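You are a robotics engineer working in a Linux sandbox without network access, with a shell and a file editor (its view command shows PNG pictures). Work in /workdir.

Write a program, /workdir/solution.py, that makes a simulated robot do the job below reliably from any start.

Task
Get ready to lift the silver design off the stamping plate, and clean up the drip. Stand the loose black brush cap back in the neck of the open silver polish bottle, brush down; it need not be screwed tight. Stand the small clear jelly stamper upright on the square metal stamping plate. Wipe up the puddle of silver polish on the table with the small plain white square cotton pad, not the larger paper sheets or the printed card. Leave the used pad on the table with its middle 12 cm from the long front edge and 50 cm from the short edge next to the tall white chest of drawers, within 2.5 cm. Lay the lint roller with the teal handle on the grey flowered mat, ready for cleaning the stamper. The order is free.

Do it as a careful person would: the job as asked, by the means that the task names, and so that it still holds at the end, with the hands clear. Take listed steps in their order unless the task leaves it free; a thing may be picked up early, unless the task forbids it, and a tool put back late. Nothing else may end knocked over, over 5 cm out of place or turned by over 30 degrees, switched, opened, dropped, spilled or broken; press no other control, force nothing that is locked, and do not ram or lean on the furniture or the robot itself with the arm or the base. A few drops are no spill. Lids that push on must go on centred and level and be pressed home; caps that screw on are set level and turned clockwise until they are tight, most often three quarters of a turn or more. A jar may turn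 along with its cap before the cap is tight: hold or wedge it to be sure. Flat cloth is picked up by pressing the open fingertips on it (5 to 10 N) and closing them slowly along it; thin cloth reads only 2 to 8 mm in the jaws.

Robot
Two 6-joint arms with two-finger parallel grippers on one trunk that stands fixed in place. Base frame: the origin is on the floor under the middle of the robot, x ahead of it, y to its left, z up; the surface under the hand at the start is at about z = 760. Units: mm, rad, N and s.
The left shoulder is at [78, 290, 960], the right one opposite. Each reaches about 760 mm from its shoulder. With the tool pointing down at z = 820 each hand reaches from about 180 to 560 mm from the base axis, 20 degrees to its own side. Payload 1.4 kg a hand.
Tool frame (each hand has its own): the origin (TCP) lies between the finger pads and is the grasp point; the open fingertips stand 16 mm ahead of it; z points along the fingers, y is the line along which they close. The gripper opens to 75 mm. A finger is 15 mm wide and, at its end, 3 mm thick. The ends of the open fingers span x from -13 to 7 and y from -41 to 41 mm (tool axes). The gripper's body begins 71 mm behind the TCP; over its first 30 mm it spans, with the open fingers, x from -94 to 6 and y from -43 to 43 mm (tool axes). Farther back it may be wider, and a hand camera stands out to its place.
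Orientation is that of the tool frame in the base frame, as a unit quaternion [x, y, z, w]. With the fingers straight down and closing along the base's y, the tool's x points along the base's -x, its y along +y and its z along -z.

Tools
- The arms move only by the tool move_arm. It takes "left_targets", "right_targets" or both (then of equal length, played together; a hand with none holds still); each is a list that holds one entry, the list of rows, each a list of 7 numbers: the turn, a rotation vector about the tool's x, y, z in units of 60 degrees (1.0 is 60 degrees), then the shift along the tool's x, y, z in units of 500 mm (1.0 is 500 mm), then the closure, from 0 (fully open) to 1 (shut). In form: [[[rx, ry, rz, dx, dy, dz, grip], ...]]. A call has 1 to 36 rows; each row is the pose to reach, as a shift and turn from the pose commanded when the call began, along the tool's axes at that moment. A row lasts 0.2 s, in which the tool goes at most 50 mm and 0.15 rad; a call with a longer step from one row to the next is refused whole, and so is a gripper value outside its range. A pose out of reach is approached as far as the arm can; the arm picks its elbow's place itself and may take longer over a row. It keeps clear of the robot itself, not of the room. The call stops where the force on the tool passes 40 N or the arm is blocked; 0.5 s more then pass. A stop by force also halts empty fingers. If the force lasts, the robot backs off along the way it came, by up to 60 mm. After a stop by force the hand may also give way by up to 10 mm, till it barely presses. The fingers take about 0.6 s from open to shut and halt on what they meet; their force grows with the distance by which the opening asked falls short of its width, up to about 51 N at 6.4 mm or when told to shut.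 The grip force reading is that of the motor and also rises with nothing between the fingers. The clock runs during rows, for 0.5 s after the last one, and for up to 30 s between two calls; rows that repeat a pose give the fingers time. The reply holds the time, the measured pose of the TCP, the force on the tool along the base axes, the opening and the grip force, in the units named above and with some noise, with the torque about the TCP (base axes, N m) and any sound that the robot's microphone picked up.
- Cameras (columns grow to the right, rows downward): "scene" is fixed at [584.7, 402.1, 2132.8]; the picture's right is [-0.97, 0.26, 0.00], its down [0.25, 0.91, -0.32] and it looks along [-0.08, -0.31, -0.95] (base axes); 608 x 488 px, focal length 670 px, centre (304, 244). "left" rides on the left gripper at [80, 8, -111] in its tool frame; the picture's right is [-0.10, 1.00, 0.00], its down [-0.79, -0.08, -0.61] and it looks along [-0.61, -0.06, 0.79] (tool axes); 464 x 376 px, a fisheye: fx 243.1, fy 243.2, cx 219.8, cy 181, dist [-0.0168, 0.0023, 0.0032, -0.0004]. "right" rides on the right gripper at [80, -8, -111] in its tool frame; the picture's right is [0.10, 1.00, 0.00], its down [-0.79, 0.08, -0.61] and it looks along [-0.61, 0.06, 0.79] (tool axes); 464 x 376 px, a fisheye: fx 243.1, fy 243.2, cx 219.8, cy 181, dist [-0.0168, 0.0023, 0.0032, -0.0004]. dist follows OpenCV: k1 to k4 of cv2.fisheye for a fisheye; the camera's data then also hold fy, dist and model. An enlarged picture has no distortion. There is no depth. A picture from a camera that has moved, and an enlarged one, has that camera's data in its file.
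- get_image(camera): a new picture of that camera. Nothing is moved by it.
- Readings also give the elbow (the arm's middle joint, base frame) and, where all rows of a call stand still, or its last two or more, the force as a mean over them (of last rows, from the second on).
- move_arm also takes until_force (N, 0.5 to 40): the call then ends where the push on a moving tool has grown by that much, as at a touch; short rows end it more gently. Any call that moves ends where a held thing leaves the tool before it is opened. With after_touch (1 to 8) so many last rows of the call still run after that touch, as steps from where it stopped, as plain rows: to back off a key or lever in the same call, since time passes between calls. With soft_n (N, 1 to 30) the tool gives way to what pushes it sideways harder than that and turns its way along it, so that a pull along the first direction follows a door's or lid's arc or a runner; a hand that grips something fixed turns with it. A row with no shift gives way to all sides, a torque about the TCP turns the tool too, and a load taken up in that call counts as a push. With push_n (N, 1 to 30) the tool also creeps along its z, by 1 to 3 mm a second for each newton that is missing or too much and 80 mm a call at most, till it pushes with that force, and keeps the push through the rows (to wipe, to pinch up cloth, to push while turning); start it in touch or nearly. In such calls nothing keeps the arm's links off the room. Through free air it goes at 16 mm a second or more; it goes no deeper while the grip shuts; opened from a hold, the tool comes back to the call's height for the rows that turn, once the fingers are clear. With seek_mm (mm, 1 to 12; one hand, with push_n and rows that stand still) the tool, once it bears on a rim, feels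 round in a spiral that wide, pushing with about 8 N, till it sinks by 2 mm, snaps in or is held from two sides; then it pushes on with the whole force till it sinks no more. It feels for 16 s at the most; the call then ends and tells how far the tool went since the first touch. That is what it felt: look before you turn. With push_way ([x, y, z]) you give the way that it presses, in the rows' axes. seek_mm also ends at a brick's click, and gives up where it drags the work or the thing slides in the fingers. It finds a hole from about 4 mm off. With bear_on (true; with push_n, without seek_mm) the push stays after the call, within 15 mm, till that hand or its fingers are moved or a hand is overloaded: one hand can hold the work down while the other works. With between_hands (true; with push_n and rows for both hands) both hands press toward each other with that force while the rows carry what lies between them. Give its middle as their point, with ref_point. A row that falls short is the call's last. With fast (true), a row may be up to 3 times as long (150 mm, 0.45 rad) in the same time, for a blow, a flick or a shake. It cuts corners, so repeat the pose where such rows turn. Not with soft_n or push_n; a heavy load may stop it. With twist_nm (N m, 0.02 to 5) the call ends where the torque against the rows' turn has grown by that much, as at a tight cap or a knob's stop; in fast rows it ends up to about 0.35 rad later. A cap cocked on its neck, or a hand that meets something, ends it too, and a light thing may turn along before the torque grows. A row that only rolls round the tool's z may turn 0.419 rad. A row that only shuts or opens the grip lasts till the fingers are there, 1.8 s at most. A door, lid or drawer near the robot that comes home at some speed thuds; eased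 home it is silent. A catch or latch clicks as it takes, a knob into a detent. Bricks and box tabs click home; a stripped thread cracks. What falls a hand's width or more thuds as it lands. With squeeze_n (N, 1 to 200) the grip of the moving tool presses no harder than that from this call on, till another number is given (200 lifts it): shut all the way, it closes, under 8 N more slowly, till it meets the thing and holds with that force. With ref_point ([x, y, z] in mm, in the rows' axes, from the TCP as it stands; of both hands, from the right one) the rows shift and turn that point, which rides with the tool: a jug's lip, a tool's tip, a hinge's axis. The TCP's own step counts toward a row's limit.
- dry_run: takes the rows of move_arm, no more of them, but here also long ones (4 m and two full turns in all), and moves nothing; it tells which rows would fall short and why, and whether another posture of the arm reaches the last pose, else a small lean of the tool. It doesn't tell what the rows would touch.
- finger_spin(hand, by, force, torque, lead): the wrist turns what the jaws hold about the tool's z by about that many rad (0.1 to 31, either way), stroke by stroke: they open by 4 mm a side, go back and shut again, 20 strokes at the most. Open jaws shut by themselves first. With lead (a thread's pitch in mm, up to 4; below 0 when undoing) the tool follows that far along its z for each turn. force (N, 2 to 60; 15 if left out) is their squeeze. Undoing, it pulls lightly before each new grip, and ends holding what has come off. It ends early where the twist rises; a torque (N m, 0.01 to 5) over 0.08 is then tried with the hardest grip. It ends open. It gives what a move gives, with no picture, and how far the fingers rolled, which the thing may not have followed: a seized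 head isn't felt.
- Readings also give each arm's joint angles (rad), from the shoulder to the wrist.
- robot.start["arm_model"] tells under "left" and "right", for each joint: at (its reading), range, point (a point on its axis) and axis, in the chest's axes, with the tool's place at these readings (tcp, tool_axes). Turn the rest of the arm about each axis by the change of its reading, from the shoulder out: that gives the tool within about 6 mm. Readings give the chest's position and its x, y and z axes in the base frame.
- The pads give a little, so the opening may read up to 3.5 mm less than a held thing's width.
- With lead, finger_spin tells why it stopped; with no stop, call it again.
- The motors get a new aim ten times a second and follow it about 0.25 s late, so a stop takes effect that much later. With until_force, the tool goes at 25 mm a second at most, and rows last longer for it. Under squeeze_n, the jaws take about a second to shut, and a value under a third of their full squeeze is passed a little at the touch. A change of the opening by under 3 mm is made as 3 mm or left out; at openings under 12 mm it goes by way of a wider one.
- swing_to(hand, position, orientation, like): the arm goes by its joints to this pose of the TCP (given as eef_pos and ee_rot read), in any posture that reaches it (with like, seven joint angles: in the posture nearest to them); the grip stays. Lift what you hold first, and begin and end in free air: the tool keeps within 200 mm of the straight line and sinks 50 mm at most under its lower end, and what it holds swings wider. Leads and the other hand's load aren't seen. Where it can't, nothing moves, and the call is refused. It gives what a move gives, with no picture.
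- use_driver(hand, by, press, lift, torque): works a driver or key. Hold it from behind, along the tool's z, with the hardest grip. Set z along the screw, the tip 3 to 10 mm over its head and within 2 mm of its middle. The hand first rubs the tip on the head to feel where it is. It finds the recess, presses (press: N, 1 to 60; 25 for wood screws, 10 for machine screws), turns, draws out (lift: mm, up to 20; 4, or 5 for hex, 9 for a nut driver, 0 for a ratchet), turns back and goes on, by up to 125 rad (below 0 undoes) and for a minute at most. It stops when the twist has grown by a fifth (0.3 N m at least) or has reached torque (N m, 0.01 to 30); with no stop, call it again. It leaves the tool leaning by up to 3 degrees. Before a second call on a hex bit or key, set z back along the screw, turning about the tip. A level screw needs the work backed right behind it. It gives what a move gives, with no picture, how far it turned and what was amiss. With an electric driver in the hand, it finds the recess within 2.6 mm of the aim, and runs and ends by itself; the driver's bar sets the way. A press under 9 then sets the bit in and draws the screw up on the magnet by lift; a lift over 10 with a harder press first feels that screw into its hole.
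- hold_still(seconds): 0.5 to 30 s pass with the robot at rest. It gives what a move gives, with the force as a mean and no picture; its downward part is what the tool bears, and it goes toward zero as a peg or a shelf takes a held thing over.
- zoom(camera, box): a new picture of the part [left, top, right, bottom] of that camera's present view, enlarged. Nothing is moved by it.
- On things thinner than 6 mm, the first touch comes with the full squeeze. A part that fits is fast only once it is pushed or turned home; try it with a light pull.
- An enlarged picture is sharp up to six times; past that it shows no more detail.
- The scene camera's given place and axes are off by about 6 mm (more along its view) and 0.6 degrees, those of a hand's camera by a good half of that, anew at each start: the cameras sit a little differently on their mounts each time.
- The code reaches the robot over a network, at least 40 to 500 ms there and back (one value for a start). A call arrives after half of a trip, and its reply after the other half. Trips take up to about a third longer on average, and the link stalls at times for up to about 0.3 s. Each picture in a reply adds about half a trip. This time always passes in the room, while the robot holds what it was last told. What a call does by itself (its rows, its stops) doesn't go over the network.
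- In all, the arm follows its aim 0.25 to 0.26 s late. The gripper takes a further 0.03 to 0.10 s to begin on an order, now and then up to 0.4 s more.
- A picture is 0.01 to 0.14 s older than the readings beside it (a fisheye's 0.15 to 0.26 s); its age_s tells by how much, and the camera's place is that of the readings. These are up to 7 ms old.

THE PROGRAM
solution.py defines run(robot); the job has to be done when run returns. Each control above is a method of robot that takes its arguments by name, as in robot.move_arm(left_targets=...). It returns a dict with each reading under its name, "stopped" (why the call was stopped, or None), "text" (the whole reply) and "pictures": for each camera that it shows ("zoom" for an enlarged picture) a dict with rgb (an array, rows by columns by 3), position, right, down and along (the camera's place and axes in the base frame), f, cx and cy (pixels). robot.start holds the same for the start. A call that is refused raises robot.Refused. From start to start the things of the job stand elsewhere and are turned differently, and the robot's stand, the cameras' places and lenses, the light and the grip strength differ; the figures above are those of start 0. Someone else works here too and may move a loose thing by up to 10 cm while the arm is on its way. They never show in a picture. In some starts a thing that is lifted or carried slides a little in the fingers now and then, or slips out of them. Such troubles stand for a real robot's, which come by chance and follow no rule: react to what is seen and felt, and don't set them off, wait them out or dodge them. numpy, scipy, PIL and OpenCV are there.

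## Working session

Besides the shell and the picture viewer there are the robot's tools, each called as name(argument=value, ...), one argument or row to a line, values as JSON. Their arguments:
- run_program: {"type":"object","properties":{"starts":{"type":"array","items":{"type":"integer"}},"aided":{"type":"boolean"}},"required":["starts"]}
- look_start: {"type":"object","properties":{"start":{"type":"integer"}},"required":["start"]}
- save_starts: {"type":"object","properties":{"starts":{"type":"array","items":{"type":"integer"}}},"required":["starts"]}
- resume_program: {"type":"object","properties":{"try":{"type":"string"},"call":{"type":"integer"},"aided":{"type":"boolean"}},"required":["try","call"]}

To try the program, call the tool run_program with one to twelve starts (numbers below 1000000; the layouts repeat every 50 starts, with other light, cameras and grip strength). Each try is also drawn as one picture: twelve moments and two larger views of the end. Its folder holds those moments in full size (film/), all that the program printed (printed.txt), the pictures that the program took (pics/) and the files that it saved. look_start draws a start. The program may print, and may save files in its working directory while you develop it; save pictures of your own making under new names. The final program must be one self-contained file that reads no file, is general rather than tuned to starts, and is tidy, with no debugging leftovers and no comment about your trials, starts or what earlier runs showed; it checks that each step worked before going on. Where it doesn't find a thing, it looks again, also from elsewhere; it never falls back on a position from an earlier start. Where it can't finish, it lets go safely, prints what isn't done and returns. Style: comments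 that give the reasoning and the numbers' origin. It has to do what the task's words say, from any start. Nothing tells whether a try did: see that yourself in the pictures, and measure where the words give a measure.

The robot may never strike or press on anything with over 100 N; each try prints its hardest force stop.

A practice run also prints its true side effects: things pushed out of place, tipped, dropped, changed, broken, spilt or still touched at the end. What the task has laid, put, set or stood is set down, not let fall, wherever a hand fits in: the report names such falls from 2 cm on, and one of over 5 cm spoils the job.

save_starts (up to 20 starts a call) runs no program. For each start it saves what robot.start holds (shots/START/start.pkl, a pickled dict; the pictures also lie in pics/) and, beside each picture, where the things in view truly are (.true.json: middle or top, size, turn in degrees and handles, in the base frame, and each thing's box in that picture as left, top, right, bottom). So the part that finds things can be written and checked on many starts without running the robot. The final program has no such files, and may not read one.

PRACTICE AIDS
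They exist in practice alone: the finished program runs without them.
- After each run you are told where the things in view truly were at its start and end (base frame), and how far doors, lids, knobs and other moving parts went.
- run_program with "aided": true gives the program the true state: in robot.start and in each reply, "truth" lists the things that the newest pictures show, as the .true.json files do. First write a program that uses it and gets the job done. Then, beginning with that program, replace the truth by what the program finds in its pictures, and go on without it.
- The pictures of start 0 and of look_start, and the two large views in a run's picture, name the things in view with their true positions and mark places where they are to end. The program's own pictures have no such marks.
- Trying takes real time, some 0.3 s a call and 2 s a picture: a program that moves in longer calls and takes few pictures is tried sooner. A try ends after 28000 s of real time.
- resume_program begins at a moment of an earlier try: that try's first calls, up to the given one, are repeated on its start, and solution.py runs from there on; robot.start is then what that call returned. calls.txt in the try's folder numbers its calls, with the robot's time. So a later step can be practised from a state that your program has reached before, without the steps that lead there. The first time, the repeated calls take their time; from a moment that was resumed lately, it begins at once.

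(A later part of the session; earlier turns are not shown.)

```bash
cd /workdir; for s in 1 4 6 9 13 19; do echo == $s; grep -v "fit\|settle" runs/029_start$s/log.txt | cut -c1-170 | grep -v "^ \|Traceback" | tail -14; done; python show.py 'm[0-3]' 330 4 029_start1 029_start4 029_start6 029_start9 029_start13 029_start19
```

```text
== 1
[42] SURVEY open bottle [-92.1 -12.1] | plate [-8.8 11.6 36.6] | brush cap [-20.5 -20.5  25.1] | stamper [ 13.  182.9] | lint roller [-216.5  329.  -129.2] | cotton pad [
[46] PADSLIDE right cost 0.0 [[350.3 -76.5   5. ]]
[60]   pressed [-0.   1.4  1.7]
[68] pinched 3.1 [   3.1 -143.4   18.9] [0.0, -0.8, 10.2]
[73] lifted 3.1 [   5.6 -142.6   59.1] [0.1, -0.1, -1.0]
[85] laid 3.1 [ 2.4  2.5 19.5] [0.1, -0.5, 4.8]
[103] PADSLIDE right cost 0.0 [[350.3 -76.5   5. ]]
main.Trouble: the cotton pad is not where it was

== 4
[36] PADSLIDE right cost 0.0 [[ 341.7 -130.1    5. ]]
[56]   pressed [-2.1 -0.2  1.3]
[64] pinched 2.9 [   0.3 -147.1   18.8] [0.6, -1.9, 10.8]
[69] lifted 2.9 [  -3.7 -146.7   61.4] [0.6, -0.3, -0.2]
[78] laid 2.9 [-1.7 -0.2 19.5] [-0.3, -1.1, 4.0]
[80]   glide [ 1.9 30.   0. ] 5 [-250.5   20.8   18.7] F [-3.9, -5.9, 5.4]
[81]   glide [  1.8 -61.    0. ] 5 [-242.     1.9   18. ] F [1.6, 7.0, 5.5]
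[82]   glide [ 13.3 -32.    0. ] 5 [-231.6  -25.4   17.9] F [1.7, 8.1, 6.6]
[83]   glide [ 3.  65.3  0. ] 5 [-230.5   -8.4   17.9] F [-8.3, -7.3, 7.3]
[84]   glide [-38.2  48.2   0. ] 5 [-252.4   46.5   18.4] F [-1.1, -6.1, 6.5]
[85]   glide [-16.3 -86.7   0. ] 5 [-255.6   10.2   17.8] F [1.7, 6.4, 7.5]
[86]   glide [  6.9 -10.4   0. ] 5 [-254.7    0.5   17.3] F [-0.4, 5.6, 7.6]
[87] wiped 2.9 [-6.   0.7 18.3] [-0.4, 5.6, 7.6]
[101] laid 2.9 [  -0.9 -128.6   19.4] [-1.3, -1.5, 5.2]
== 6
[42] SURVEY open bottle [-82.2   9.8] | plate [-8.8 11.6 36.6] | brush cap [-20.3 -20.4  25.1] | stamper [ -2.9 103.9] | lint roller [-245.3  343.5 -153.5] | cotton pad [
[46] PADSLIDE right cost 0.0 [[350.3 -85.5   5. ]]
[60]   pressed [-1.7 -0.7  1.1]
[61]   glide [ 0.9 85.7  0. ] 5 [-246.5  -68.7   17.4] F [-3.6, -4.9, 6.4]
[62]   glide [-2.1 74.2  0. ] 20 [-249.3    6.9   17.1] F [-4.2, -6.6, 5.1]
[77] PADSLIDE right cost 0.0 [[350.3 -85.5   5. ]]
main.Trouble: the cotton pad is not where it was

== 9
[34] SURVEY open bottle [-101.1   14.5] | plate [-8.7 11.8 36. ] | brush cap [-20.6 -20.1  24.4] | stamper [35.9 89.5] | lint roller [-257.6  413.2    2.3] | cotton pad [
[36] PADSLIDE right cost 0.0 [[346.4 -85.4   5. ]]
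[50]   pressed [-1.9 -0.3  2.8]
[51]   glide [ 2.2 88.3  0. ] 5 [-245.   -63.    19.3] F [-2.4, -4.1, 2.9]
[62]   glide [-3.7 95.   0. ] 0.25 [-247.7   28.8   19.7] F [-2.5, -6.9, 4.2]
[63] end 23.8 [ 0.9 26.8 20.7] [-2.5, -6.9, 4.2]
[64]   glide [  -0.9 -156.8    0. ] 5 [-233.5  -90.4   20. ] F [2.6, 5.5, 5.9]
== 13
[36] SURVEY open bottle [-100.1 -172. ] | plate [-8.7 11.7 36.8] | brush cap [-20.1 -20.4  25.1] | stamper [ 65.4 106.7] | lint roller [-252.6  280.6 -164.7] | cotton pad
[38] PADSLIDE right cost 0.0 [[351.8 -79.5   5. ]]
[52]   pressed [-1.2  1.1  1.8]
[53]   glide [ 0.4 86.5  0. ] 5 [-242.3  -61.7   18. ] F [-1.1, -5.6, 13.7]
[56]   glide [-6.5 91.4  0. ] 1 [-246.4   23.6   16.8] F [-3.5, -9.4, 13.4]
[57] end 23.7 [ 2.3 23.8 17.8] [-3.5, -9.4, 13.4]
[58]   glide [  -2.3 -153.8    0. ] 5 [-218.   -57.8   19.2] F [-2.4, 5.6, 15.4]
Refused: row 1 steps farther than a row can; nothing moved

== 19
[49] PADSLIDE right cost 0.0 [[ 344.3 -125.3    5. ]]
[63]   pressed [-1.6  0.2  2.3]
[64]   glide [ 0.1 89.1  0. ] 5 [-247.7  -63.9   18.9] F [-2.6, -4.8, 6.4]
[69]   glide [-1.7 75.1  0. ] 0.5 [-249.6    7.4   18.6] F [-2.3, -6.0, 7.4]
[70]   glide [   0.2 -136.1    0. ] 5 [-232.5  -91.6   19.8] F [1.4, 4.8, 8.7]
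[93] SURVEY open bottle [ -66.9 -102.1] | plate [-8.9 11.8 36.4] | brush cap [-20.2 -20.1  25.1] | stamper [-59.7 105.5] | lint roller [-267.1  259.1  119.3] stands 3 pud
[93] PADSLIDE right cost 0.0 [[ 344.3 -125.3    5. ]]
[107]   pressed [-1.3  0.2  2.4]
[115] pinched 3.1 [ 20.  -84.9  19.5] [1.4, -1.6, 10.2]
[120] lifted 3.1 [ 22.1 -83.6  56.6] [1.2, 0.9, -1.4]
[129] laid 3.1 [-6.3 36.6 20.7] [-0.3, -0.4, 4.0]
[141] PADSLIDE right cost 0.0 [[ 344.3 -125.3    5. ]]
main.Trouble: the cotton pad is not where it was

14
```

View /workdir/v/a.png

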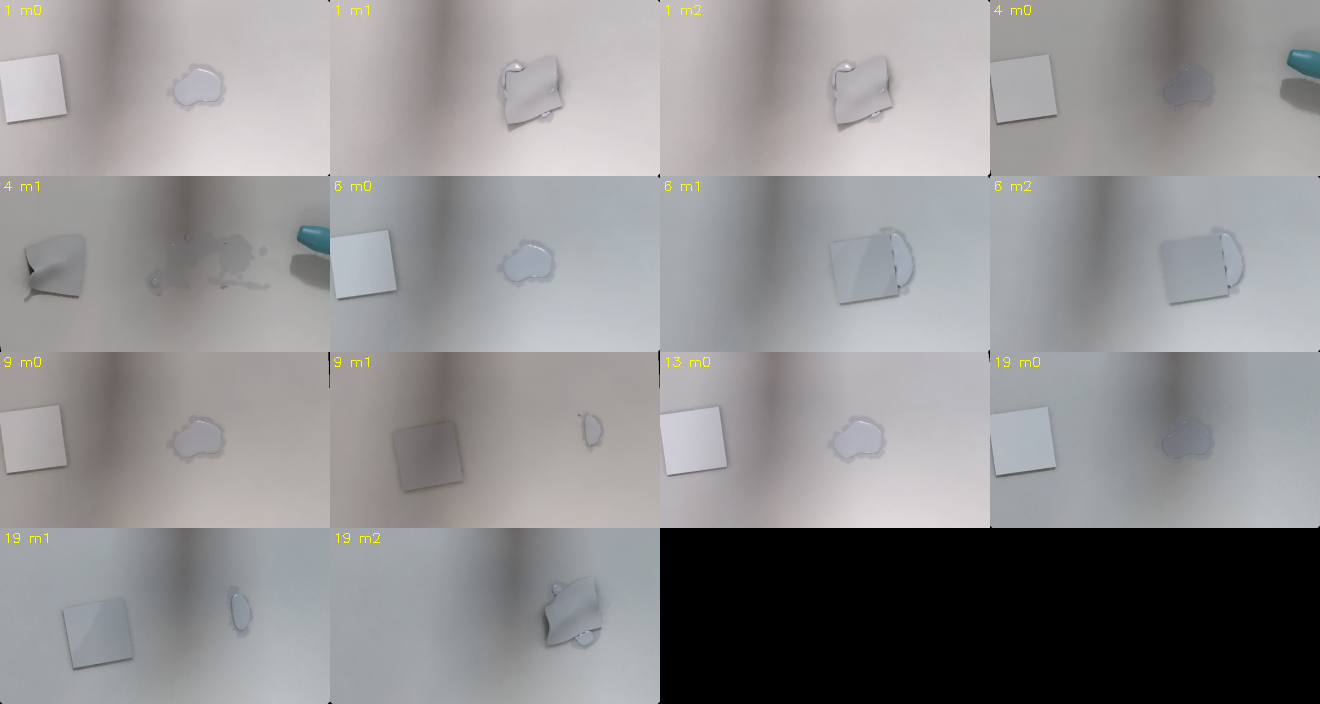

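```bash
cd /workdir; python - <<'E'
from data import *
T=json.load(open('shots/1/pics/000_scene.true.json'))
print(T.keys())
for o in T['things']:
    if 'strip' in o['name'] or 'pad' in o['name']: print(o)
ims=[]
for run,tags in (('029_start6',['m0','m1','m2']),('029_start9',['m0','m1']),('029_start19',['m1']),('029_start4',['m1']),('029_start1',['m1'])):
    for v in tag(dev.views(run,M),*tags):
        im=v.rgb.astype(float);im=im/np.median(im[:,400:],axis=(0,1));im=np.clip((im-.6)/.6,0,1)*255
        ims.append(label(np.uint8(im[70:270,120:600]),run+v.tag))
save('v/a.png',tile(ims,3))
E
```

```text
dict_keys(['time_s', 'things'])
{'name': 'cotton pad', 'centre': [350.0, -100.0, 761.0], 'corners': [[381.0, -123.0, 761.0], [373.0, -69.0, 761.0], [319.0, -77.0, 761.0], [327.0, -131.0, 761.0]], 'top_z': 761.0, 'own_corners': [[319.0, -77.0, 761.0], [327.0, -131.0, 761.0], [381.0, -123.0, 761.0], [373.0, -69.0, 761.0]], 'lies_open': 1.0, 'box': [249, 221, 283, 253]}
{'name': 'table front strip', 'top': [305.0, 50.0, 760.0], 'size': [1200.0, 240.0], 'yaw': -90.0}
```

View /workdir/v/a.png

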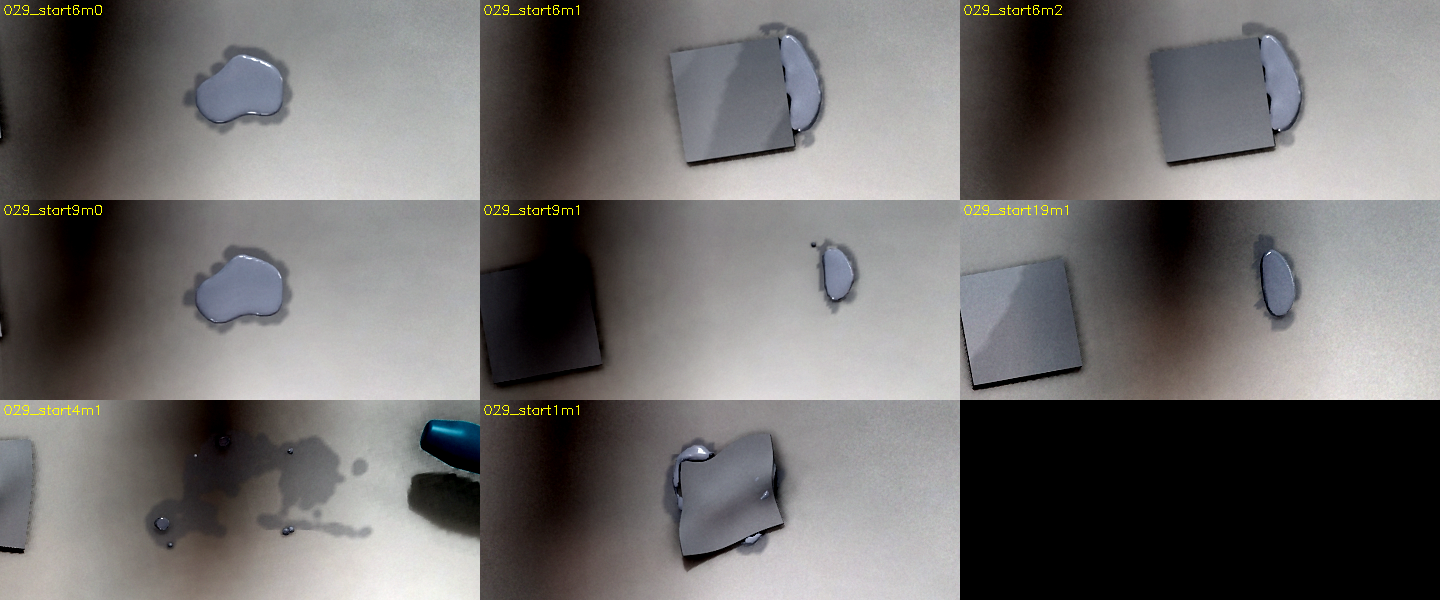

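```bash
cd /workdir; python - <<'E'
from data import *
ims=[]
for run,tags in (('029_start6',['m1','m2']),('029_start9',['m1']),('029_start19',['m1','m2']),('029_start4',['m1']),('029_start1',['m1','m2'])):
    V=dev.views(run,M);b=cv2.GaussianBlur(np.float32(tag(V,'m0')[0].rgb),(0,0),1.5)
    # bare table: inpaint the puddle and the dry pad
    m=np.zeros(b.shape[:2],np.uint8);m[105:215,295:425]=1;m[85:235,:130]=1
    bb=cv2.inpaint(np.uint8(b),m,9,cv2.INPAINT_TELEA).astype(np.float32);bb=cv2.GaussianBlur(bb,(0,0),3)
    print(run,'dry',(b[140:180,30:90].mean((0,1))/b[60:80,30:90].mean((0,1))),'puddle',b[150:165,345:375].mean((0,1))/bb[150:165,345:375].mean((0,1)))
    for v in tag(V,*tags):
        im=cv2.GaussianBlur(np.float32(v.rgb),(0,0),1)/bb;im/=np.median(im[20:80],axis=(0,1))
        g=im.mean(2);c=cv2.applyColorMap(np.uint8(np.clip((g-.75)/.35,0,1)*255),cv2.COLORMAP_JET)[...,::-1]
        ims.append(label(c[70:270,0:600].copy(),run+v.tag))
save('v/a.png',tile(ims,2))
E
grep -h "SURVEY\|PADSL" runs/027_start1/log.txt runs/027_start8/log.txt | sed 's/.*puddles/puddles/; s/scores.*//' | cut -c1-150
```

```text
029_start6 dry [1.12 1.13 1.16] puddle [0.92 0.94 0.99]
029_start9 dry [1.13 1.13 1.16] puddle [0.92 0.94 1.  ]
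029_start19 dry [1.13 1.14 1.16] puddle [0.91 0.92 0.98]
029_start4 dry [1.12 1.14 1.17] puddle [0.87 0.9  0.96]
029_start1 dry [1.1  1.11 1.14] puddle [0.91 0.94 0.99]
puddles [1199] 
puddles [1204] 
puddles [1202] 
puddles [1212] 
puddles [1207] 
puddles [1197] 
puddles [1119] 
[508] PADSLIDE right cost 0.0 [[ 350.6   -9.3    5. ]
puddles [310] 
[678] PADSLIDE right cost 0.2 [[ 336.3   77.4    5. ]
puddles [240] 
puddles [245] 
puddles [241] 
puddles [248] 
puddles [242] 
puddles [248] 
puddles [240] 
puddles [449, 151] 
puddles [447, 143] 
puddles [643] 
puddles [473, 163] 
puddles [466, 158] 
puddles [452, 152] 
[395] PADSLIDE right cost 0.1 [[ 293.3  -44.8    5. ]
puddles [] 
puddles [607] 
puddles [] 
puddles [604] 
puddles [] 
puddles [599] 
puddles [605] 
puddles [588] 
puddles [600] 
puddles [623] 
puddles [577] 
puddles [623] 
```

View /workdir/v/a.png

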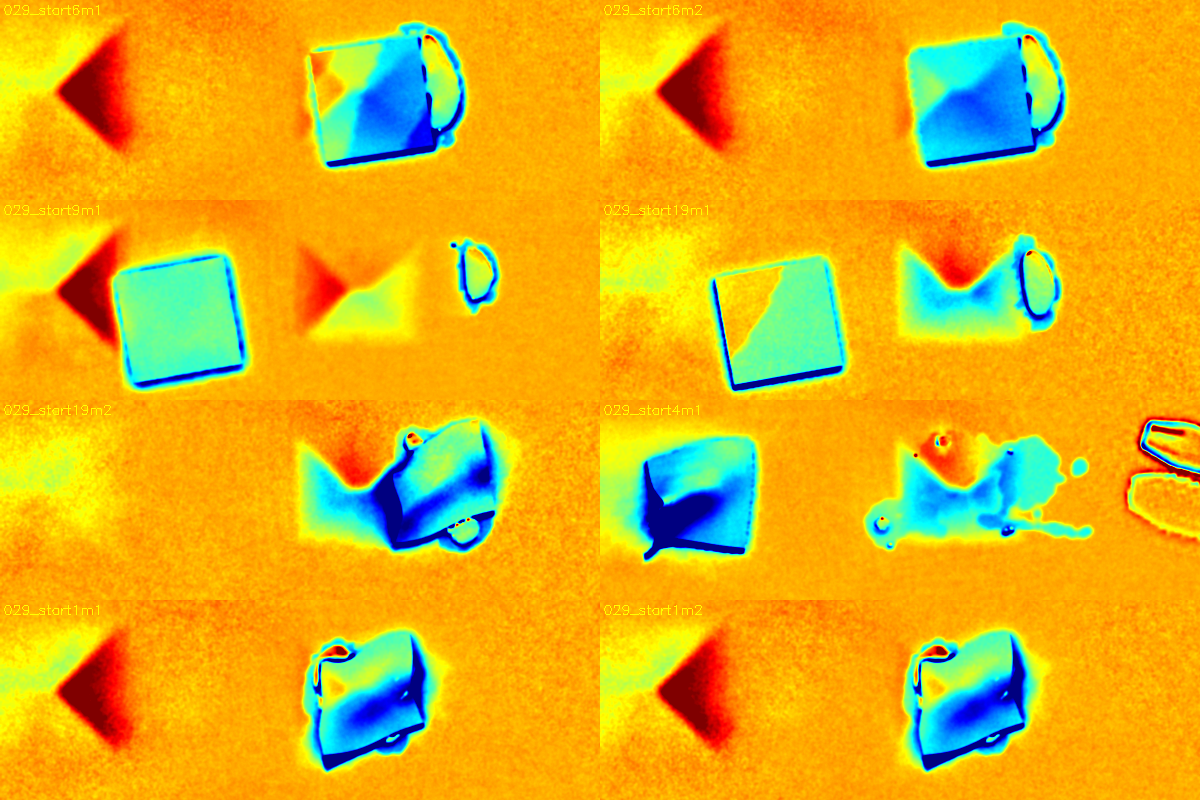

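```bash
cd /workdir; for s in 1 6 19; do grep "fit" runs/029_start$s/log.txt | tail -3| cut -c1-170; done; python - <<'E'
from ov import *
ims=[]
for s in (1,6,19):
    V=dev.views(f'029_start{s}',M);ims.append(overlay(tag(V,'fit')[-1],464))
V=dev.views(f'029_start9',M);ims+=[tag(V,'wend')[0].rgb]
V=dev.views(f'029_start13',M);ims+=[tag(V,'wend')[0].rgb]
V=dev.views(f'029_start4',M);ims+=[tag(V,'wwiped')[0].rgb]
save('v/a.png',tile(ims,3))
E
```

```text
[55]    fit the cotton pad moved [-0.1  0.3] [-0.4] score 0.95 reach 6 camz 910
[108]    fit the cotton pad moved [ 1.5 -0.2] [2.] score 0.35 reach 12 camz 955
[112]    fit the cotton pad moved [-0.3  0. ] [-0.4] score 0.28 reach 6 camz 907
[55]    fit the cotton pad moved [0.1 0. ] [0.] score 0.88 reach 6 camz 912
[82]    fit the cotton pad moved [0.  0.4] [-1.6] score 0.58 reach 12 camz 958
[89]    fit the cotton pad moved [-1.1  0.9] [0.6] score 0.30 reach 6 camz 911
[102]    fit the cotton pad moved [-0.8 -0.2] [0.4] score 0.40 reach 6 camz 910
[146]    fit the cotton pad moved [-0.2  1.9] [-8.2] score 0.31 reach 12 camz 957
[150]    fit the cotton pad moved [-0.2 -1. ] [0.4] score 0.16 reach 6 camz 909
```

View /workdir/v/a.png

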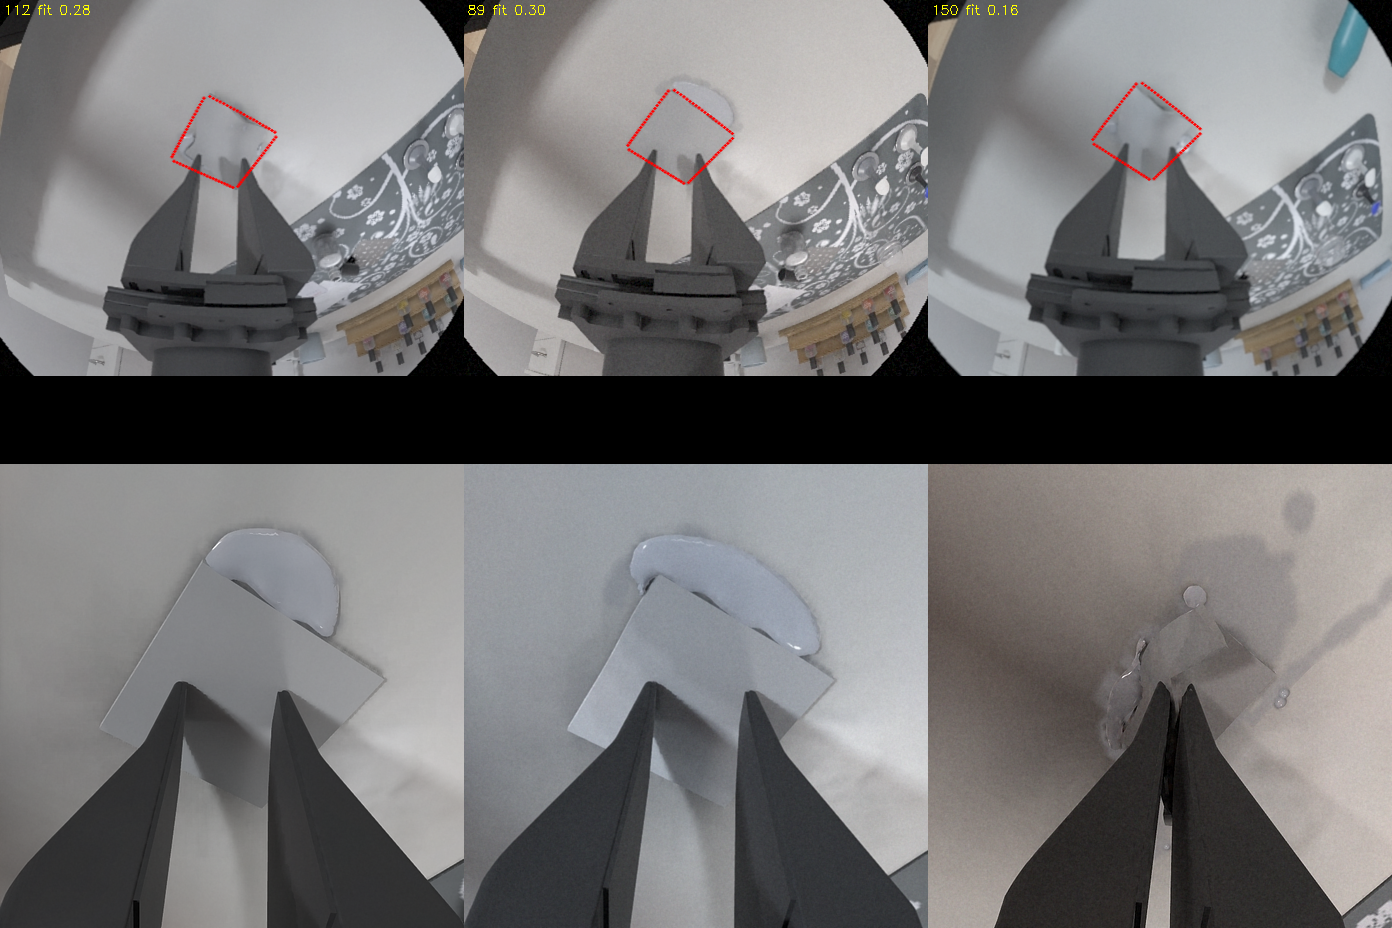

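```bash
cd /workdir; cat > exp6.py <<'E'
from exp5 import *
PAD.least_close=0.05
def run(robot):
    try: run_(robot)
    except Exception as e:
        import traceback;log(traceback.format_exc());print(repr(e)[:150])
def run_(robot):
    s=int(os.getcwd().split('start')[-1]);j,a=begin(robot);c=j.mat.centre;S=j.survey
    P=S.puddles()[0].mean(0)[:2];goal=P+[0,-130];st={}
    def measure(t):
        if t!='0':
            st['e'].release();p,R=a.pose();a.swing([a.solve(at_height(p,910),R)[0]]);a.park()
        mid=at_height(P+[-20,10],760);pl=Plan(j.mat.scene.cover(corners(mid,(100,170)),.4),mid,(100,170),.5);dev.keep('m'+t,pl.view)
        x=PAD.find(pl,3)[0][0];S.places[PAD]=x
        sh=np.log(pl.view.rgb+12.);tint=pl.blurred(sh[...,2]-sh[...,0],1);tint-=np.median(tint)
        ok=(block(x,0,0,(28,28))[0](pl.points)>2)&(j.mat.local(pl.points)[...,0]<-152)&(pl.points[...,1]<P[1]+135)
        m=broad((tint>.04)&ok&(tint<.2),3);L,n=ndimage.label(m);A=[(L==k).sum()/4 for k in range(1,n+1)]
        b=pl.points[L==1+np.argmax(A)].mean(0)[:2] if n else P;log('MEASURE',t,A,'bead',b-P,'pad',x[:2]-P);return b
    def new(op=24,push=4):
        e=st['e']=PadSlide([a],S,[(*goal,5)]);e.OPENING,e.PUSH=op,push;a.swing([a.aside(300,400,.5),a.solve(*e.over(130))[0]],opening=op);e.press();return e
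    def go(to,step,tol=5):
        e=st['e']
        for k in range(5):
            way=at_height(to-a.pose()[0][:2],0)
            if np.linalg.norm(way)<tol: break
            a.glide(way,e.R,step,push_n=e.PUSH)
    def snap(t): dev.keep('w'+t,a.enlarged(np.array([a.pose()[0]-15*UP]),90))
    def wait(t):
        for _ in range(int(t/7)): a.play([a.aim]*33,push_n=st['e'].PUSH)
    measure('0');v=VARIANT[s];print(v)
    if v=='sides':
        new(24,2);go(P-[0,62],5);go(P+[0,0],.5);snap('1');go(P-[0,40],5);b=measure('1')
        new(24,2);go(b+[-62,-62],5);go(b+[-62,62],5);go(b+[0,62],5);go(b+[0,-10],.5);snap('2');go(b+[0,40],5);b=measure('2')
        new(24,2);go(b+[-62,62],5);go(b+[-62,0],5);go(b+[5,0],.5);snap('3');go(b+[-45,0],5);b=measure('3')
    if v=='strokes':
        new(24,2);go(P-[0,62],5);go(P-[0,20],1);snap('0')
        for k in range(8): go(P+[0,-12+6*k],3,3);snap(str(k+1));go(P+[0,-30+6*k],3,3)
        go(P-[0,40],5);measure('1')
    if v=='spiral':
        new(24,2);go(P-[0,62],5)
        for k,t in enumerate(np.arange(0,6*np.pi,np.pi/4)):
            r=50*(1-t/(6*np.pi));go(P+r*np.array([np.sin(t),-np.cos(t)]),2,8)
            if k%4==3: snap(str(k//4))
        go(P-[0,90],3);measure('1')
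    if v=='long':
        new(24,2);go(P-[0,62],5)
        for k in range(7): go(P+[0,-20+15*k],.5,3);snap(str(k)+'a');wait(21);snap(str(k))
        go(P-[0,20],5);measure('1')
VARIANT={1:'sides',6:'strokes',9:'spiral',13:'long'}
E
printf "import sys; sys.path.insert(0,'/workdir')\nfrom exp6 import run\n" > solution.py
```

```text
(no output)
```

run_program(
  starts=[1,6,9,13],
)

```text
start 1: the program ran to its end; ended at 348 s after 163 calls; force stops 0; side effects: cotton pad is still touched; picture: runs/030_start1/film.png
truly, at the start (base frame, mm): polish brush cap middle [591.0, 35.0, 770.0], turned 32.0 degrees; silver stamping polish middle [506.0, 38.0, 785.0], turned 76.0 degrees; jelly stamper middle [612.0, 233.0, 784.0], turned 47.0 degrees; penguin stamping plate middle [589.0, 62.0, 762.0], turned 126.0 degrees; cotton pad middle [350.0, -100.0, 761.0], its own corners [[319.0, -77.0, 761.0], [327.0, -131.0, 761.0], [381.0, -123.0, 761.0], [373.0, -69.0, 761.0]], 100% lying open; table front strip top [305.0, 50.0, 760.0], turned -90.0 degrees; lint roller middle [381.0, 378.0, 783.0], turned -129.0 degrees; flowered work mat middle [598.0, 50.0, 761.0], turned -90.0 degrees; practice nail on the grey stand middle [483.0, 165.0, 778.0], turned -78.0 degrees; sticky roll middle [349.0, 338.0, 783.0], turned to -0.0 degrees (shut 0.0, open 360.0); practice nail on the white stand middle [490.0, 220.0, 778.0], turned -95.0 degrees; polish brush cap middle [505.0, -205.0, 798.0], turned -115.0 degrees; blue stamping polish middle [505.0, -205.0, 783.0], turned -115.0 degrees; practice nail on the pink stand middle [500.0, 305.0, 777.0], turned -86.0 degrees; practice nail on the black stand middle [550.0, 225.0, 778.0], turned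 -104.0 degrees; polish brush cap middle [515.0, -265.0, 798.0], turned -101.0 degrees
truly, at the end (base frame, mm): polish brush cap middle [591.0, 35.0, 770.0], turned 32.0 degrees; silver stamping polish middle [506.0, 38.0, 785.0], turned 76.0 degrees; jelly stamper middle [612.0, 233.0, 784.0], turned 47.0 degrees; penguin stamping plate middle [589.0, 62.0, 762.0], turned 126.0 degrees; cotton pad middle [309.0, 48.0, 761.0], its own corners [[272.0, 37.0, 761.0], [320.0, 12.0, 761.0], [345.0, 60.0, 761.0], [298.0, 84.0, 761.0]], 100% lying open; table front strip top [305.0, 50.0, 760.0], turned -90.0 degrees; lint roller middle [381.0, 378.0, 783.0], turned -129.0 degrees; flowered work mat middle [598.0, 50.0, 761.0], turned -90.0 degrees; practice nail on the grey stand middle [483.0, 165.0, 778.0], turned -78.0 degrees; practice nail on the white stand middle [490.0, 220.0, 778.0], turned -95.0 degrees; sticky roll middle [349.0, 338.0, 783.0], turned to -0.0 degrees (shut 0.0, open 360.0); practice nail on the black stand middle [550.0, 225.0, 778.0], turned -104.0 degrees; scraper card middle [599.0, -39.0, 762.0], turned -93.0 degrees; blue stamping polish middle [505.0, -205.0, 783.0], turned -115.0 degrees; polish brush cap middle [505.0, -205.0, 798.0], turned -115.0 degrees; practice nail on the pink stand middle [500.0, 305.0, 777.0], turned -86.0 degrees
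truly, parts that move: sticky roll turns from 0 (shut) to 360 (open) degrees: -0 at the start, -0 to -0 on the way, -0 at the end; jelly stamper head slides from 0 (shut) to 4 (open) mm: -0 at the start, -0 to -0 on the way, -0 at the end
sides
Refused('row 1 steps farther than a row can; nothing moved')

start 6: the program ran to its end; ended at 295 s after 152 calls; force stops 0; side effects: none; picture: runs/030_start6/film.png
truly, at the start (base frame, mm): polish brush cap middle [591.0, 35.0, 770.0], turned 32.0 degrees; silver stamping polish middle [516.0, 60.0, 785.0], turned 91.0 degrees; jelly stamper middle [595.0, 154.0, 784.0], turned -146.0 degrees; penguin stamping plate middle [589.0, 62.0, 762.0], turned 126.0 degrees; cotton pad middle [350.0, -100.0, 761.0], its own corners [[319.0, -77.0, 761.0], [327.0, -131.0, 761.0], [381.0, -123.0, 761.0], [373.0, -69.0, 761.0]], 100% lying open; table front strip top [305.0, 50.0, 760.0], turned -90.0 degrees; lint roller middle [353.0, 393.0, 783.0], turned -154.0 degrees; flowered work mat middle [598.0, 50.0, 761.0], turned -90.0 degrees; sticky roll middle [306.0, 370.0, 783.0], turned to -0.0 degrees (shut 0.0, open 360.0); practice nail on the white stand middle [490.0, 220.0, 778.0], turned -95.0 degrees; practice nail on the grey stand middle [483.0, 165.0, 778.0], turned -78.0 degrees; practice nail on the pink stand middle [500.0, 305.0, 777.0], turned -86.0 degrees; practice nail on the yellow stand middle [505.0, 365.0, 777.0], turned -68.0 degrees; practice nail on the black stand middle [550.0, 225.0, 778.0], turned -104.0 degrees; practice nail on the green stand middle [560.0, 305.0, 777.0], turned -77.0 degrees; jelly stamper head middle [595.0, 154.0, 813.0], slid to -0.0 (shut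 0.0, open 4.0)
truly, at the end (base frame, mm): polish brush cap middle [591.0, 35.0, 770.0], turned 32.0 degrees; silver stamping polish middle [516.0, 60.0, 785.0], turned 91.0 degrees; jelly stamper middle [595.0, 154.0, 784.0], turned -146.0 degrees; penguin stamping plate middle [589.0, 62.0, 762.0], turned 126.0 degrees; cotton pad middle [344.0, 11.0, 761.0], its own corners [[307.0, 22.0, 761.0], [334.0, -26.0, 761.0], [381.0, 0.0, 761.0], [356.0, 47.0, 761.0]], 100% lying open; table front strip top [305.0, 50.0, 760.0], turned -90.0 degrees; lint roller middle [353.0, 393.0, 783.0], turned -154.0 degrees; flowered work mat middle [598.0, 50.0, 761.0], turned -90.0 degrees; sticky roll middle [306.0, 370.0, 783.0], turned to -0.0 degrees (shut 0.0, open 360.0)
truly, parts that move: sticky roll turns from 0 (shut) to 360 (open) degrees: -0 at the start, -0 to -0 on the way, -0 at the end; jelly stamper head slides from 0 (shut) to 4 (open) mm: -0 at the start, -0 to -0 on the way, -0 at the end
strokes

start 9: the program ran to its end; ended at 257 s after 117 calls; force stops 0; side effects: none; picture: runs/030_start9/film.png
truly, at the start (base frame, mm): polish brush cap middle [591.0, 35.0, 770.0], turned 32.0 degrees; silver stamping polish middle [497.0, 64.0, 785.0], turned -37.0 degrees; jelly stamper middle [633.0, 139.0, 784.0], turned -161.0 degrees; penguin stamping plate middle [589.0, 62.0, 762.0], turned 126.0 degrees; cotton pad middle [350.0, -100.0, 761.0], its own corners [[319.0, -77.0, 761.0], [327.0, -131.0, 761.0], [381.0, -123.0, 761.0], [373.0, -69.0, 761.0]], 100% lying open; table front strip top [305.0, 50.0, 760.0], turned -90.0 degrees; lint roller middle [339.0, 461.0, 783.0], turned 3.0 degrees; flowered work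 mat middle [598.0, 50.0, 761.0], turned -90.0 degrees; practice nail on the grey stand middle [483.0, 165.0, 778.0], turned -78.0 degrees; practice nail on the white stand middle [490.0, 220.0, 778.0], turned -95.0 degrees; practice nail on the pink stand middle [500.0, 305.0, 777.0], turned -86.0 degrees; polish brush cap middle [505.0, -205.0, 798.0], turned -115.0 degrees; practice nail on the black stand middle [550.0, 225.0, 778.0], turned -104.0 degrees; blue stamping polish middle [505.0, -205.0, 783.0], turned -115.0 degrees; practice nail on the yellow stand middle [505.0, 365.0, 777.0], turned -68.0 degrees; sticky roll middle [390.0, 463.0, 783.0], turned to -0.0 degrees (shut 0.0, open 360.0)
truly, at the end (base frame, mm): polish brush cap middle [591.0, 35.0, 770.0], turned 32.0 degrees; silver stamping polish middle [497.0, 64.0, 785.0], turned -37.0 degrees; jelly stamper middle [633.0, 139.0, 784.0], turned -161.0 degrees; penguin stamping plate middle [589.0, 62.0, 762.0], turned 126.0 degrees; cotton pad middle [346.0, -46.0, 761.0], its own corners [[310.0, -35.0, 761.0], [336.0, -83.0, 761.0], [384.0, -56.0, 761.0], [357.0, -8.0, 761.0]], 100% lying open; table front strip top [305.0, 50.0, 760.0], turned -90.0 degrees; lint roller middle [339.0, 461.0, 783.0], turned 3.0 degrees; flowered work mat middle [598.0, 50.0, 761.0], turned -90.0 degrees; sticky roll middle [390.0, 463.0, 783.0], turned to -0.0 degrees (shut 0.0, open 360.0)
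truly, parts that move: sticky roll turns from 0 (shut) to 360 (open) degrees: -0 at the start, -0 to -0 on the way, -0 at the end; jelly stamper head slides from 0 (shut) to 4 (open) mm: -0 at the start, -0 to -0 on the way, -0 at the end
spiral

start 13: the program ran to its end; ended at 318 s after 103 calls; force stops 0; side effects: cotton pad is still touched; picture: runs/030_start13/film.png
truly, at the start (base frame, mm): polish brush cap middle [591.0, 35.0, 770.0], turned 32.0 degrees; silver stamping polish middle [498.0, -122.0, 785.0], turned -55.0 degrees; jelly stamper middle [663.0, 157.0, 784.0], turned -100.0 degrees; penguin stamping plate middle [589.0, 62.0, 762.0], turned 126.0 degrees; cotton pad middle [350.0, -100.0, 761.0], its own corners [[319.0, -77.0, 761.0], [327.0, -131.0, 761.0], [381.0, -123.0, 761.0], [373.0, -69.0, 761.0]], 100% lying open; table front strip top [305.0, 50.0, 760.0], turned -90.0 degrees; lint roller middle [345.0, 330.0, 783.0], turned -165.0 degrees; flowered work mat middle [598.0, 50.0, 761.0], turned -90.0 degrees; sticky roll middle [295.0, 316.0, 783.0], turned to -0.0 degrees (shut 0.0, open 360.0); polish brush cap middle [505.0, -205.0, 798.0], turned -115.0 degrees; blue stamping polish middle [505.0, -205.0, 783.0], turned -115.0 degrees; polish brush cap middle [515.0, -265.0, 798.0], turned -101.0 degrees; practice nail on the grey stand middle [483.0, 165.0, 778.0], turned -78.0 degrees; practice nail on the white stand middle [490.0, 220.0, 778.0], turned -95.0 degrees; white stamping polish middle [515.0, -265.0, 783.0], turned -101.0 degrees; polish brush cap middle [575.0, -210.0, 798.0], turned -87.0 degrees
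truly, at the end (base frame, mm): polish brush cap middle [591.0, 35.0, 770.0], turned 32.0 degrees; silver stamping polish middle [498.0, -122.0, 785.0], turned -55.0 degrees; jelly stamper middle [663.0, 157.0, 784.0], turned -100.0 degrees; penguin stamping plate middle [589.0, 62.0, 762.0], turned 126.0 degrees; cotton pad middle [353.0, 36.0, 761.0], its own corners [[317.0, 50.0, 761.0], [340.0, 0.0, 761.0], [389.0, 23.0, 761.0], [366.0, 73.0, 761.0]], 100% lying open; table front strip top [305.0, 50.0, 760.0], turned -90.0 degrees; lint roller middle [345.0, 330.0, 783.0], turned -165.0 degrees; flowered work mat middle [598.0, 50.0, 761.0], turned -90.0 degrees; practice nail on the grey stand middle [483.0, 165.0, 778.0], turned -78.0 degrees; practice nail on the white stand middle [490.0, 220.0, 778.0], turned -95.0 degrees; scraper card middle [599.0, -39.0, 762.0], turned -93.0 degrees; practice nail on the black stand middle [550.0, 225.0, 778.0], turned -104.0 degrees; blue stamping polish middle [505.0, -205.0, 783.0], turned -115.0 degrees; polish brush cap middle [505.0, -205.0, 798.0], turned -115.0 degrees; sticky roll middle [295.0, 316.0, 783.0], turned to -0.0 degrees (shut 0.0, open 360.0); paper towel middle [652.0, -54.0, 762.0], its own corners [[590.0, -10.0, 762.0], [631.0, -128.0, 762.0], [715.0, -98.0, 762.0], [674.0, 19.0, 762.0]], 100% lying open
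truly, parts that move: sticky roll turns from 0 (shut) to 360 (open) degrees: -0 at the start, -0 to -0 on the way, -0 at the end; jelly stamper head slides from 0 (shut) to 4 (open) mm: -0 at the start, -0 to -0 on the way, -0 at the end
long
Refused('row 1 steps farther than a row can; nothing moved')
```

```bash
cd /workdir; for s in 1 6 9 13; do echo == $s; grep "MEASURE" runs/030_start$s/log.txt | cut -c1-200; done; grep glide runs/030_start13/log.txt | tail -12; python show.py 'm[1-3]|w\d' 230 7 030_start1 030_start6 030_start9 030_start13
```

```text
== 1
[46] MEASURE 0 [np.float64(1164.5)] bead [0.1 0.4] pad [   0.7 -150. ]
[80] MEASURE 1 [np.float64(510.25)] bead [-2.2 28.8] pad [  1.3 -35.7]
[124] MEASURE 2 [np.float64(54.0), np.float64(291.25)] bead [11.8 -7.1] pad [-7.8 65.3]
== 6
[46] MEASURE 0 [np.float64(1165.0)] bead [-0.3  0.4] pad [   0.7 -149.9]
[152] MEASURE 1 [np.float64(355.25)] bead [-21.   56.9] pad [ -5.4 -39.5]
== 9
[38] MEASURE 0 [np.float64(1159.5)] bead [-0.   0.3] pad [  -0.5 -150. ]
[117] MEASURE 1 [np.float64(85.75), np.float64(127.75)] bead [70.   3.3] pad [ -3.3 -97.5]
== 13
[40] MEASURE 0 [np.float64(1179.5)] bead [-0.3  0.7] pad [   0.7 -149.7]
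[55]   glide [ 1.1 88.2  0. ] 5 [-248.1  -65.9   19. ] F [-4.4, -5.4, 4.5]
[58]   glide [-0.6 45.7  0. ] 0.5 [-248.6  -21.4   18.5] F [-3.1, -5.9, 5.2]
[64]   glide [-0.5 15.3  0. ] 0.5 [-249.4   -7.8   18.6] F [-3.9, -5.9, 4.8]
[70]   glide [ 0.6 17.   0. ] 0.5 [-249.2    7.3   18.5] F [-2.2, -6.7, 4.7]
[76]   glide [ 0.5 16.7  0. ] 0.5 [-248.5   23.8   18.6] F [1.0, -3.2, 4.8]
[82]   glide [-0.3 15.1  0. ] 0.5 [-248.8   37.8   18.5] F [-3.7, -6.4, 5.6]
[88]   glide [-0.2 15.8  0. ] 0.5 [-249.3   53.2   18.5] F [-1.9, -6.3, 4.8]
[94]   glide [ 0.5 15.9  0. ] 0.5 [-249.3   69.4   18.3] F [-2.7, -8.3, 3.6]
[100]   glide [  0.6 -90.    0. ] 5 [-238.7   27.4   19.5] F [2.8, 7.7, 6.6]
[101]   glide [-10.  -47.6   0. ] 5 [-243.7  -18.3   20.5] F [3.0, 6.2, 6.8]
[102]   glide [-5.  -1.9  0. ] 5 [-246.   -21.1   20.6] F [3.9, 6.3, 7.0]
29
```

View /workdir/v/a.png

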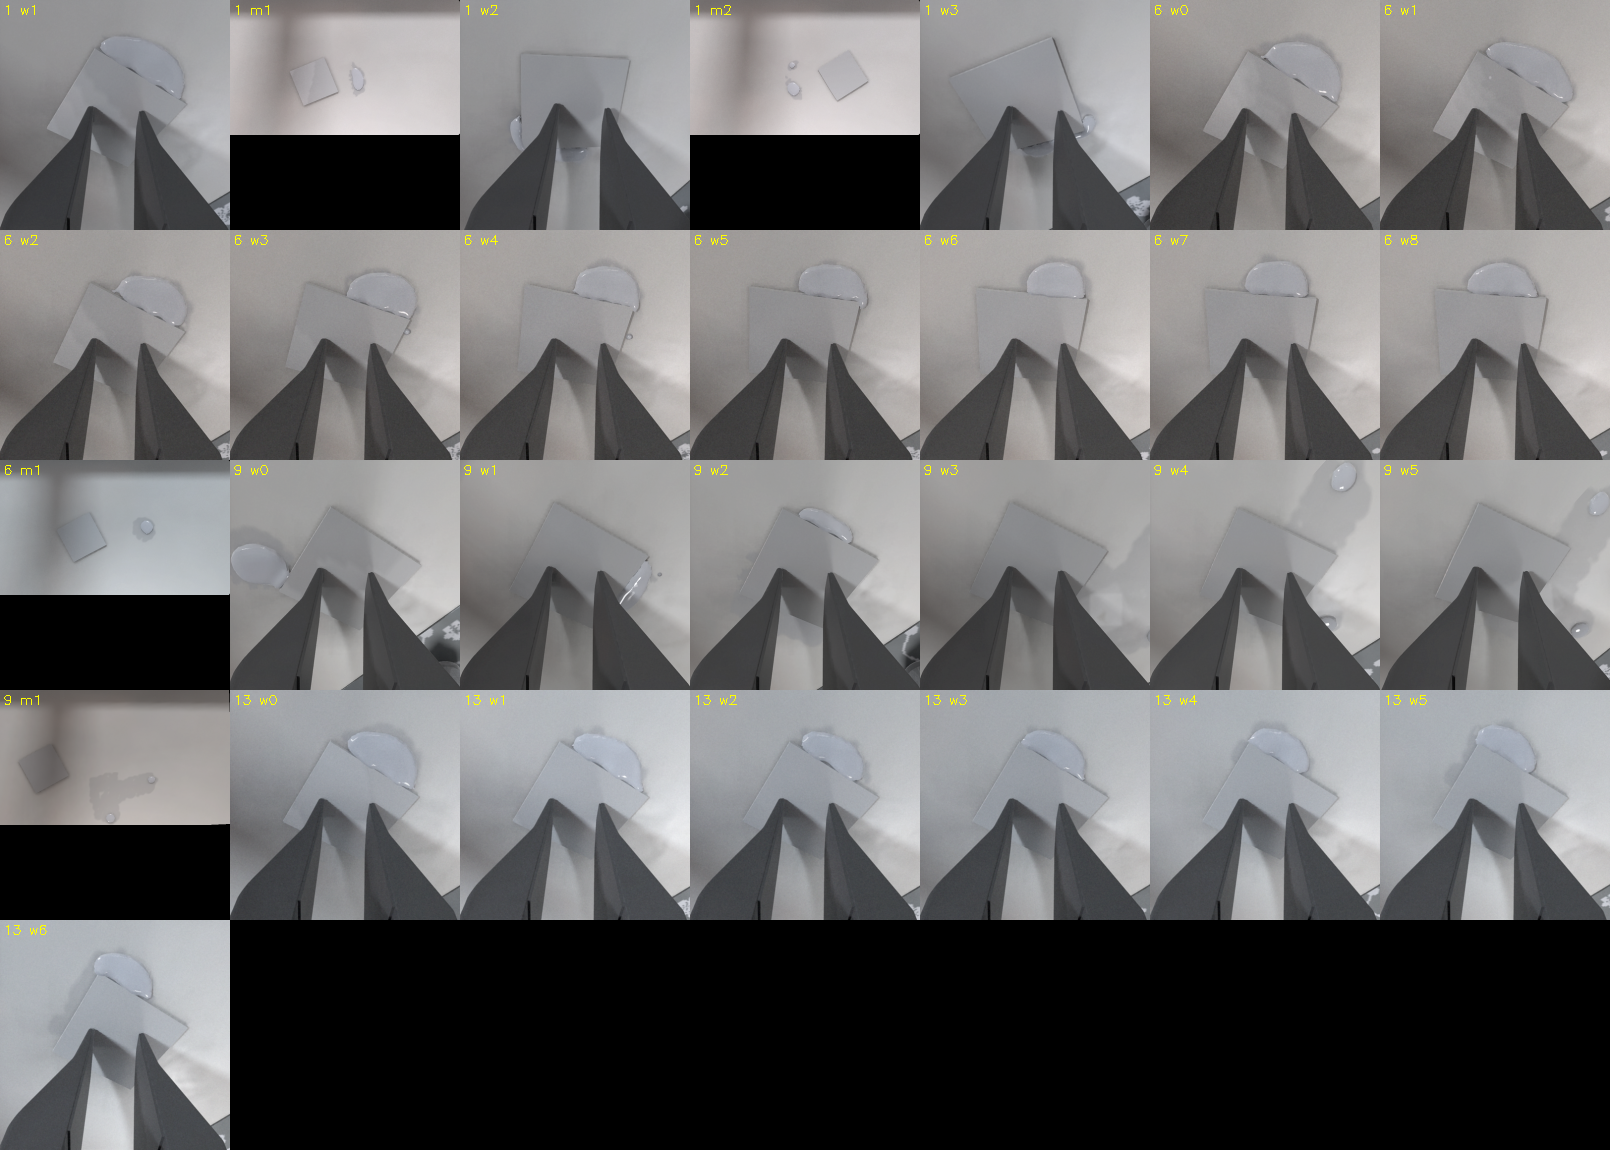

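```bash
cd /workdir; python - <<'E'
from data import *
ims=[]
V=dev.views('030_start13',M)
for v in [v for v in V if v.tag[0]=='w' and v.tag!='wideplan']:
    c=v.hit(v.centre*0+[232,170],761);P=grid(c,(35,45),.35);im=v.sample(P).astype(float);im/=np.median(im,axis=(0,1));im=np.uint8(np.clip((im-.75)/.55,0,1)*255)
    ims.append(label(im,v.tag))
for run,tags in (('030_start6',['m1']),('030_start9',['m1']),('030_start1',['m1','m2'])):
    V=dev.views(run,M);b=cv2.GaussianBlur(np.float32(tag(V,'m0')[0].rgb),(0,0),2)
    for v in tag(V,*tags):
        im=cv2.GaussianBlur(np.float32(v.rgb),(0,0),1)/b;im/=np.median(im[80:,420:],axis=(0,1))
        g=im.mean(2);c=cv2.applyColorMap(np.uint8(np.clip((g-.75)/.35,0,1)*255),cv2.COLORMAP_JET)[...,::-1]
        ims.append(label(cv2.resize(c[90:400,60:520],(258,174)),run+v.tag))
save('v/a.png',tile(ims,6))
E
```

```text
(no output)
```

View /workdir/v/a.png

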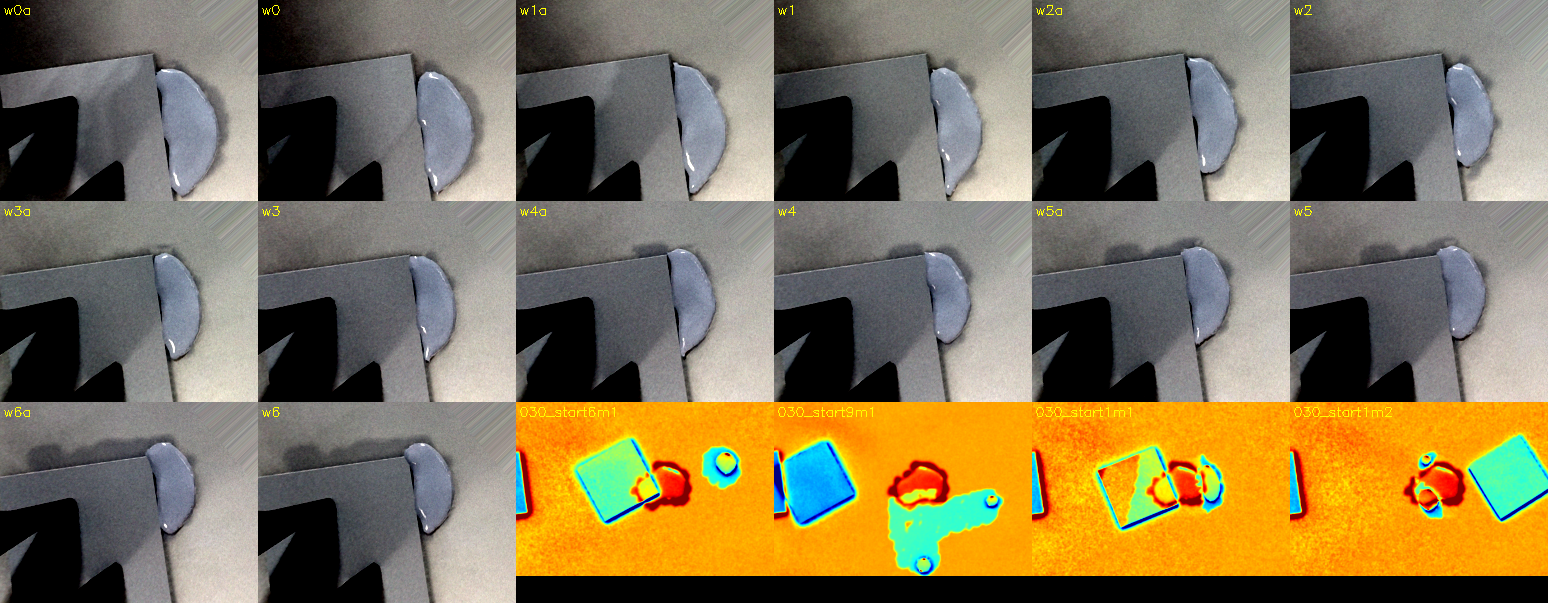

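```bash
cd /workdir; cat > t26.py <<'E'
from data import *
run,side,n0,n1=sys.argv[1],sys.argv[2],int(sys.argv[3]),int(sys.argv[4]);C=dev.calls(run)
def rd(r): return np.array(r[side+'_eef_pos']),Rotation.from_quat(r[side+'_ee_rot']).as_matrix()
aim=rd(C[n0-1][2])
for n in range(n0,min(n1,len(C))):
    name,kw,r=C[n]
    if name!='move_arm' or side+'_targets' not in kw: continue
    row=np.array(kw[side+'_targets'][0][-1]);p,R=aim;d=R@row[3:6]*500;aim=p+d,R@spin(row[:3]*np.pi/3)
    q,Q=rd(r);print(n,len(kw[side+'_targets'][0]),kw.get('push_n'),'cmd',d,'read',q,'aim-read',aim[0]-q,'rot',np.degrees(rotvec(aim[1]@Q.T)),'F',r[side+'_contact_force'])
print(C[n1-1][2]['text'][:1500] if n1<=len(C) else '')
E
python t26.py 030_start13 right 53 103 | cut -c1-190 | awk 'NR<9 || NR>30'
```

```text
Traceback (most recent call last):
  File "/workdir/t26.py", line 4, in <module>
    aim=rd(C[n0-1][2])
  File "/workdir/t26.py", line 3, in rd
    def rd(r): return np.array(r[side+'_eef_pos']),Rotation.from_quat(r[side+'_ee_rot']).as_matrix()
                               ~^^^^^^^^^^^^^^^^^
KeyError: 'right_eef_pos'
```

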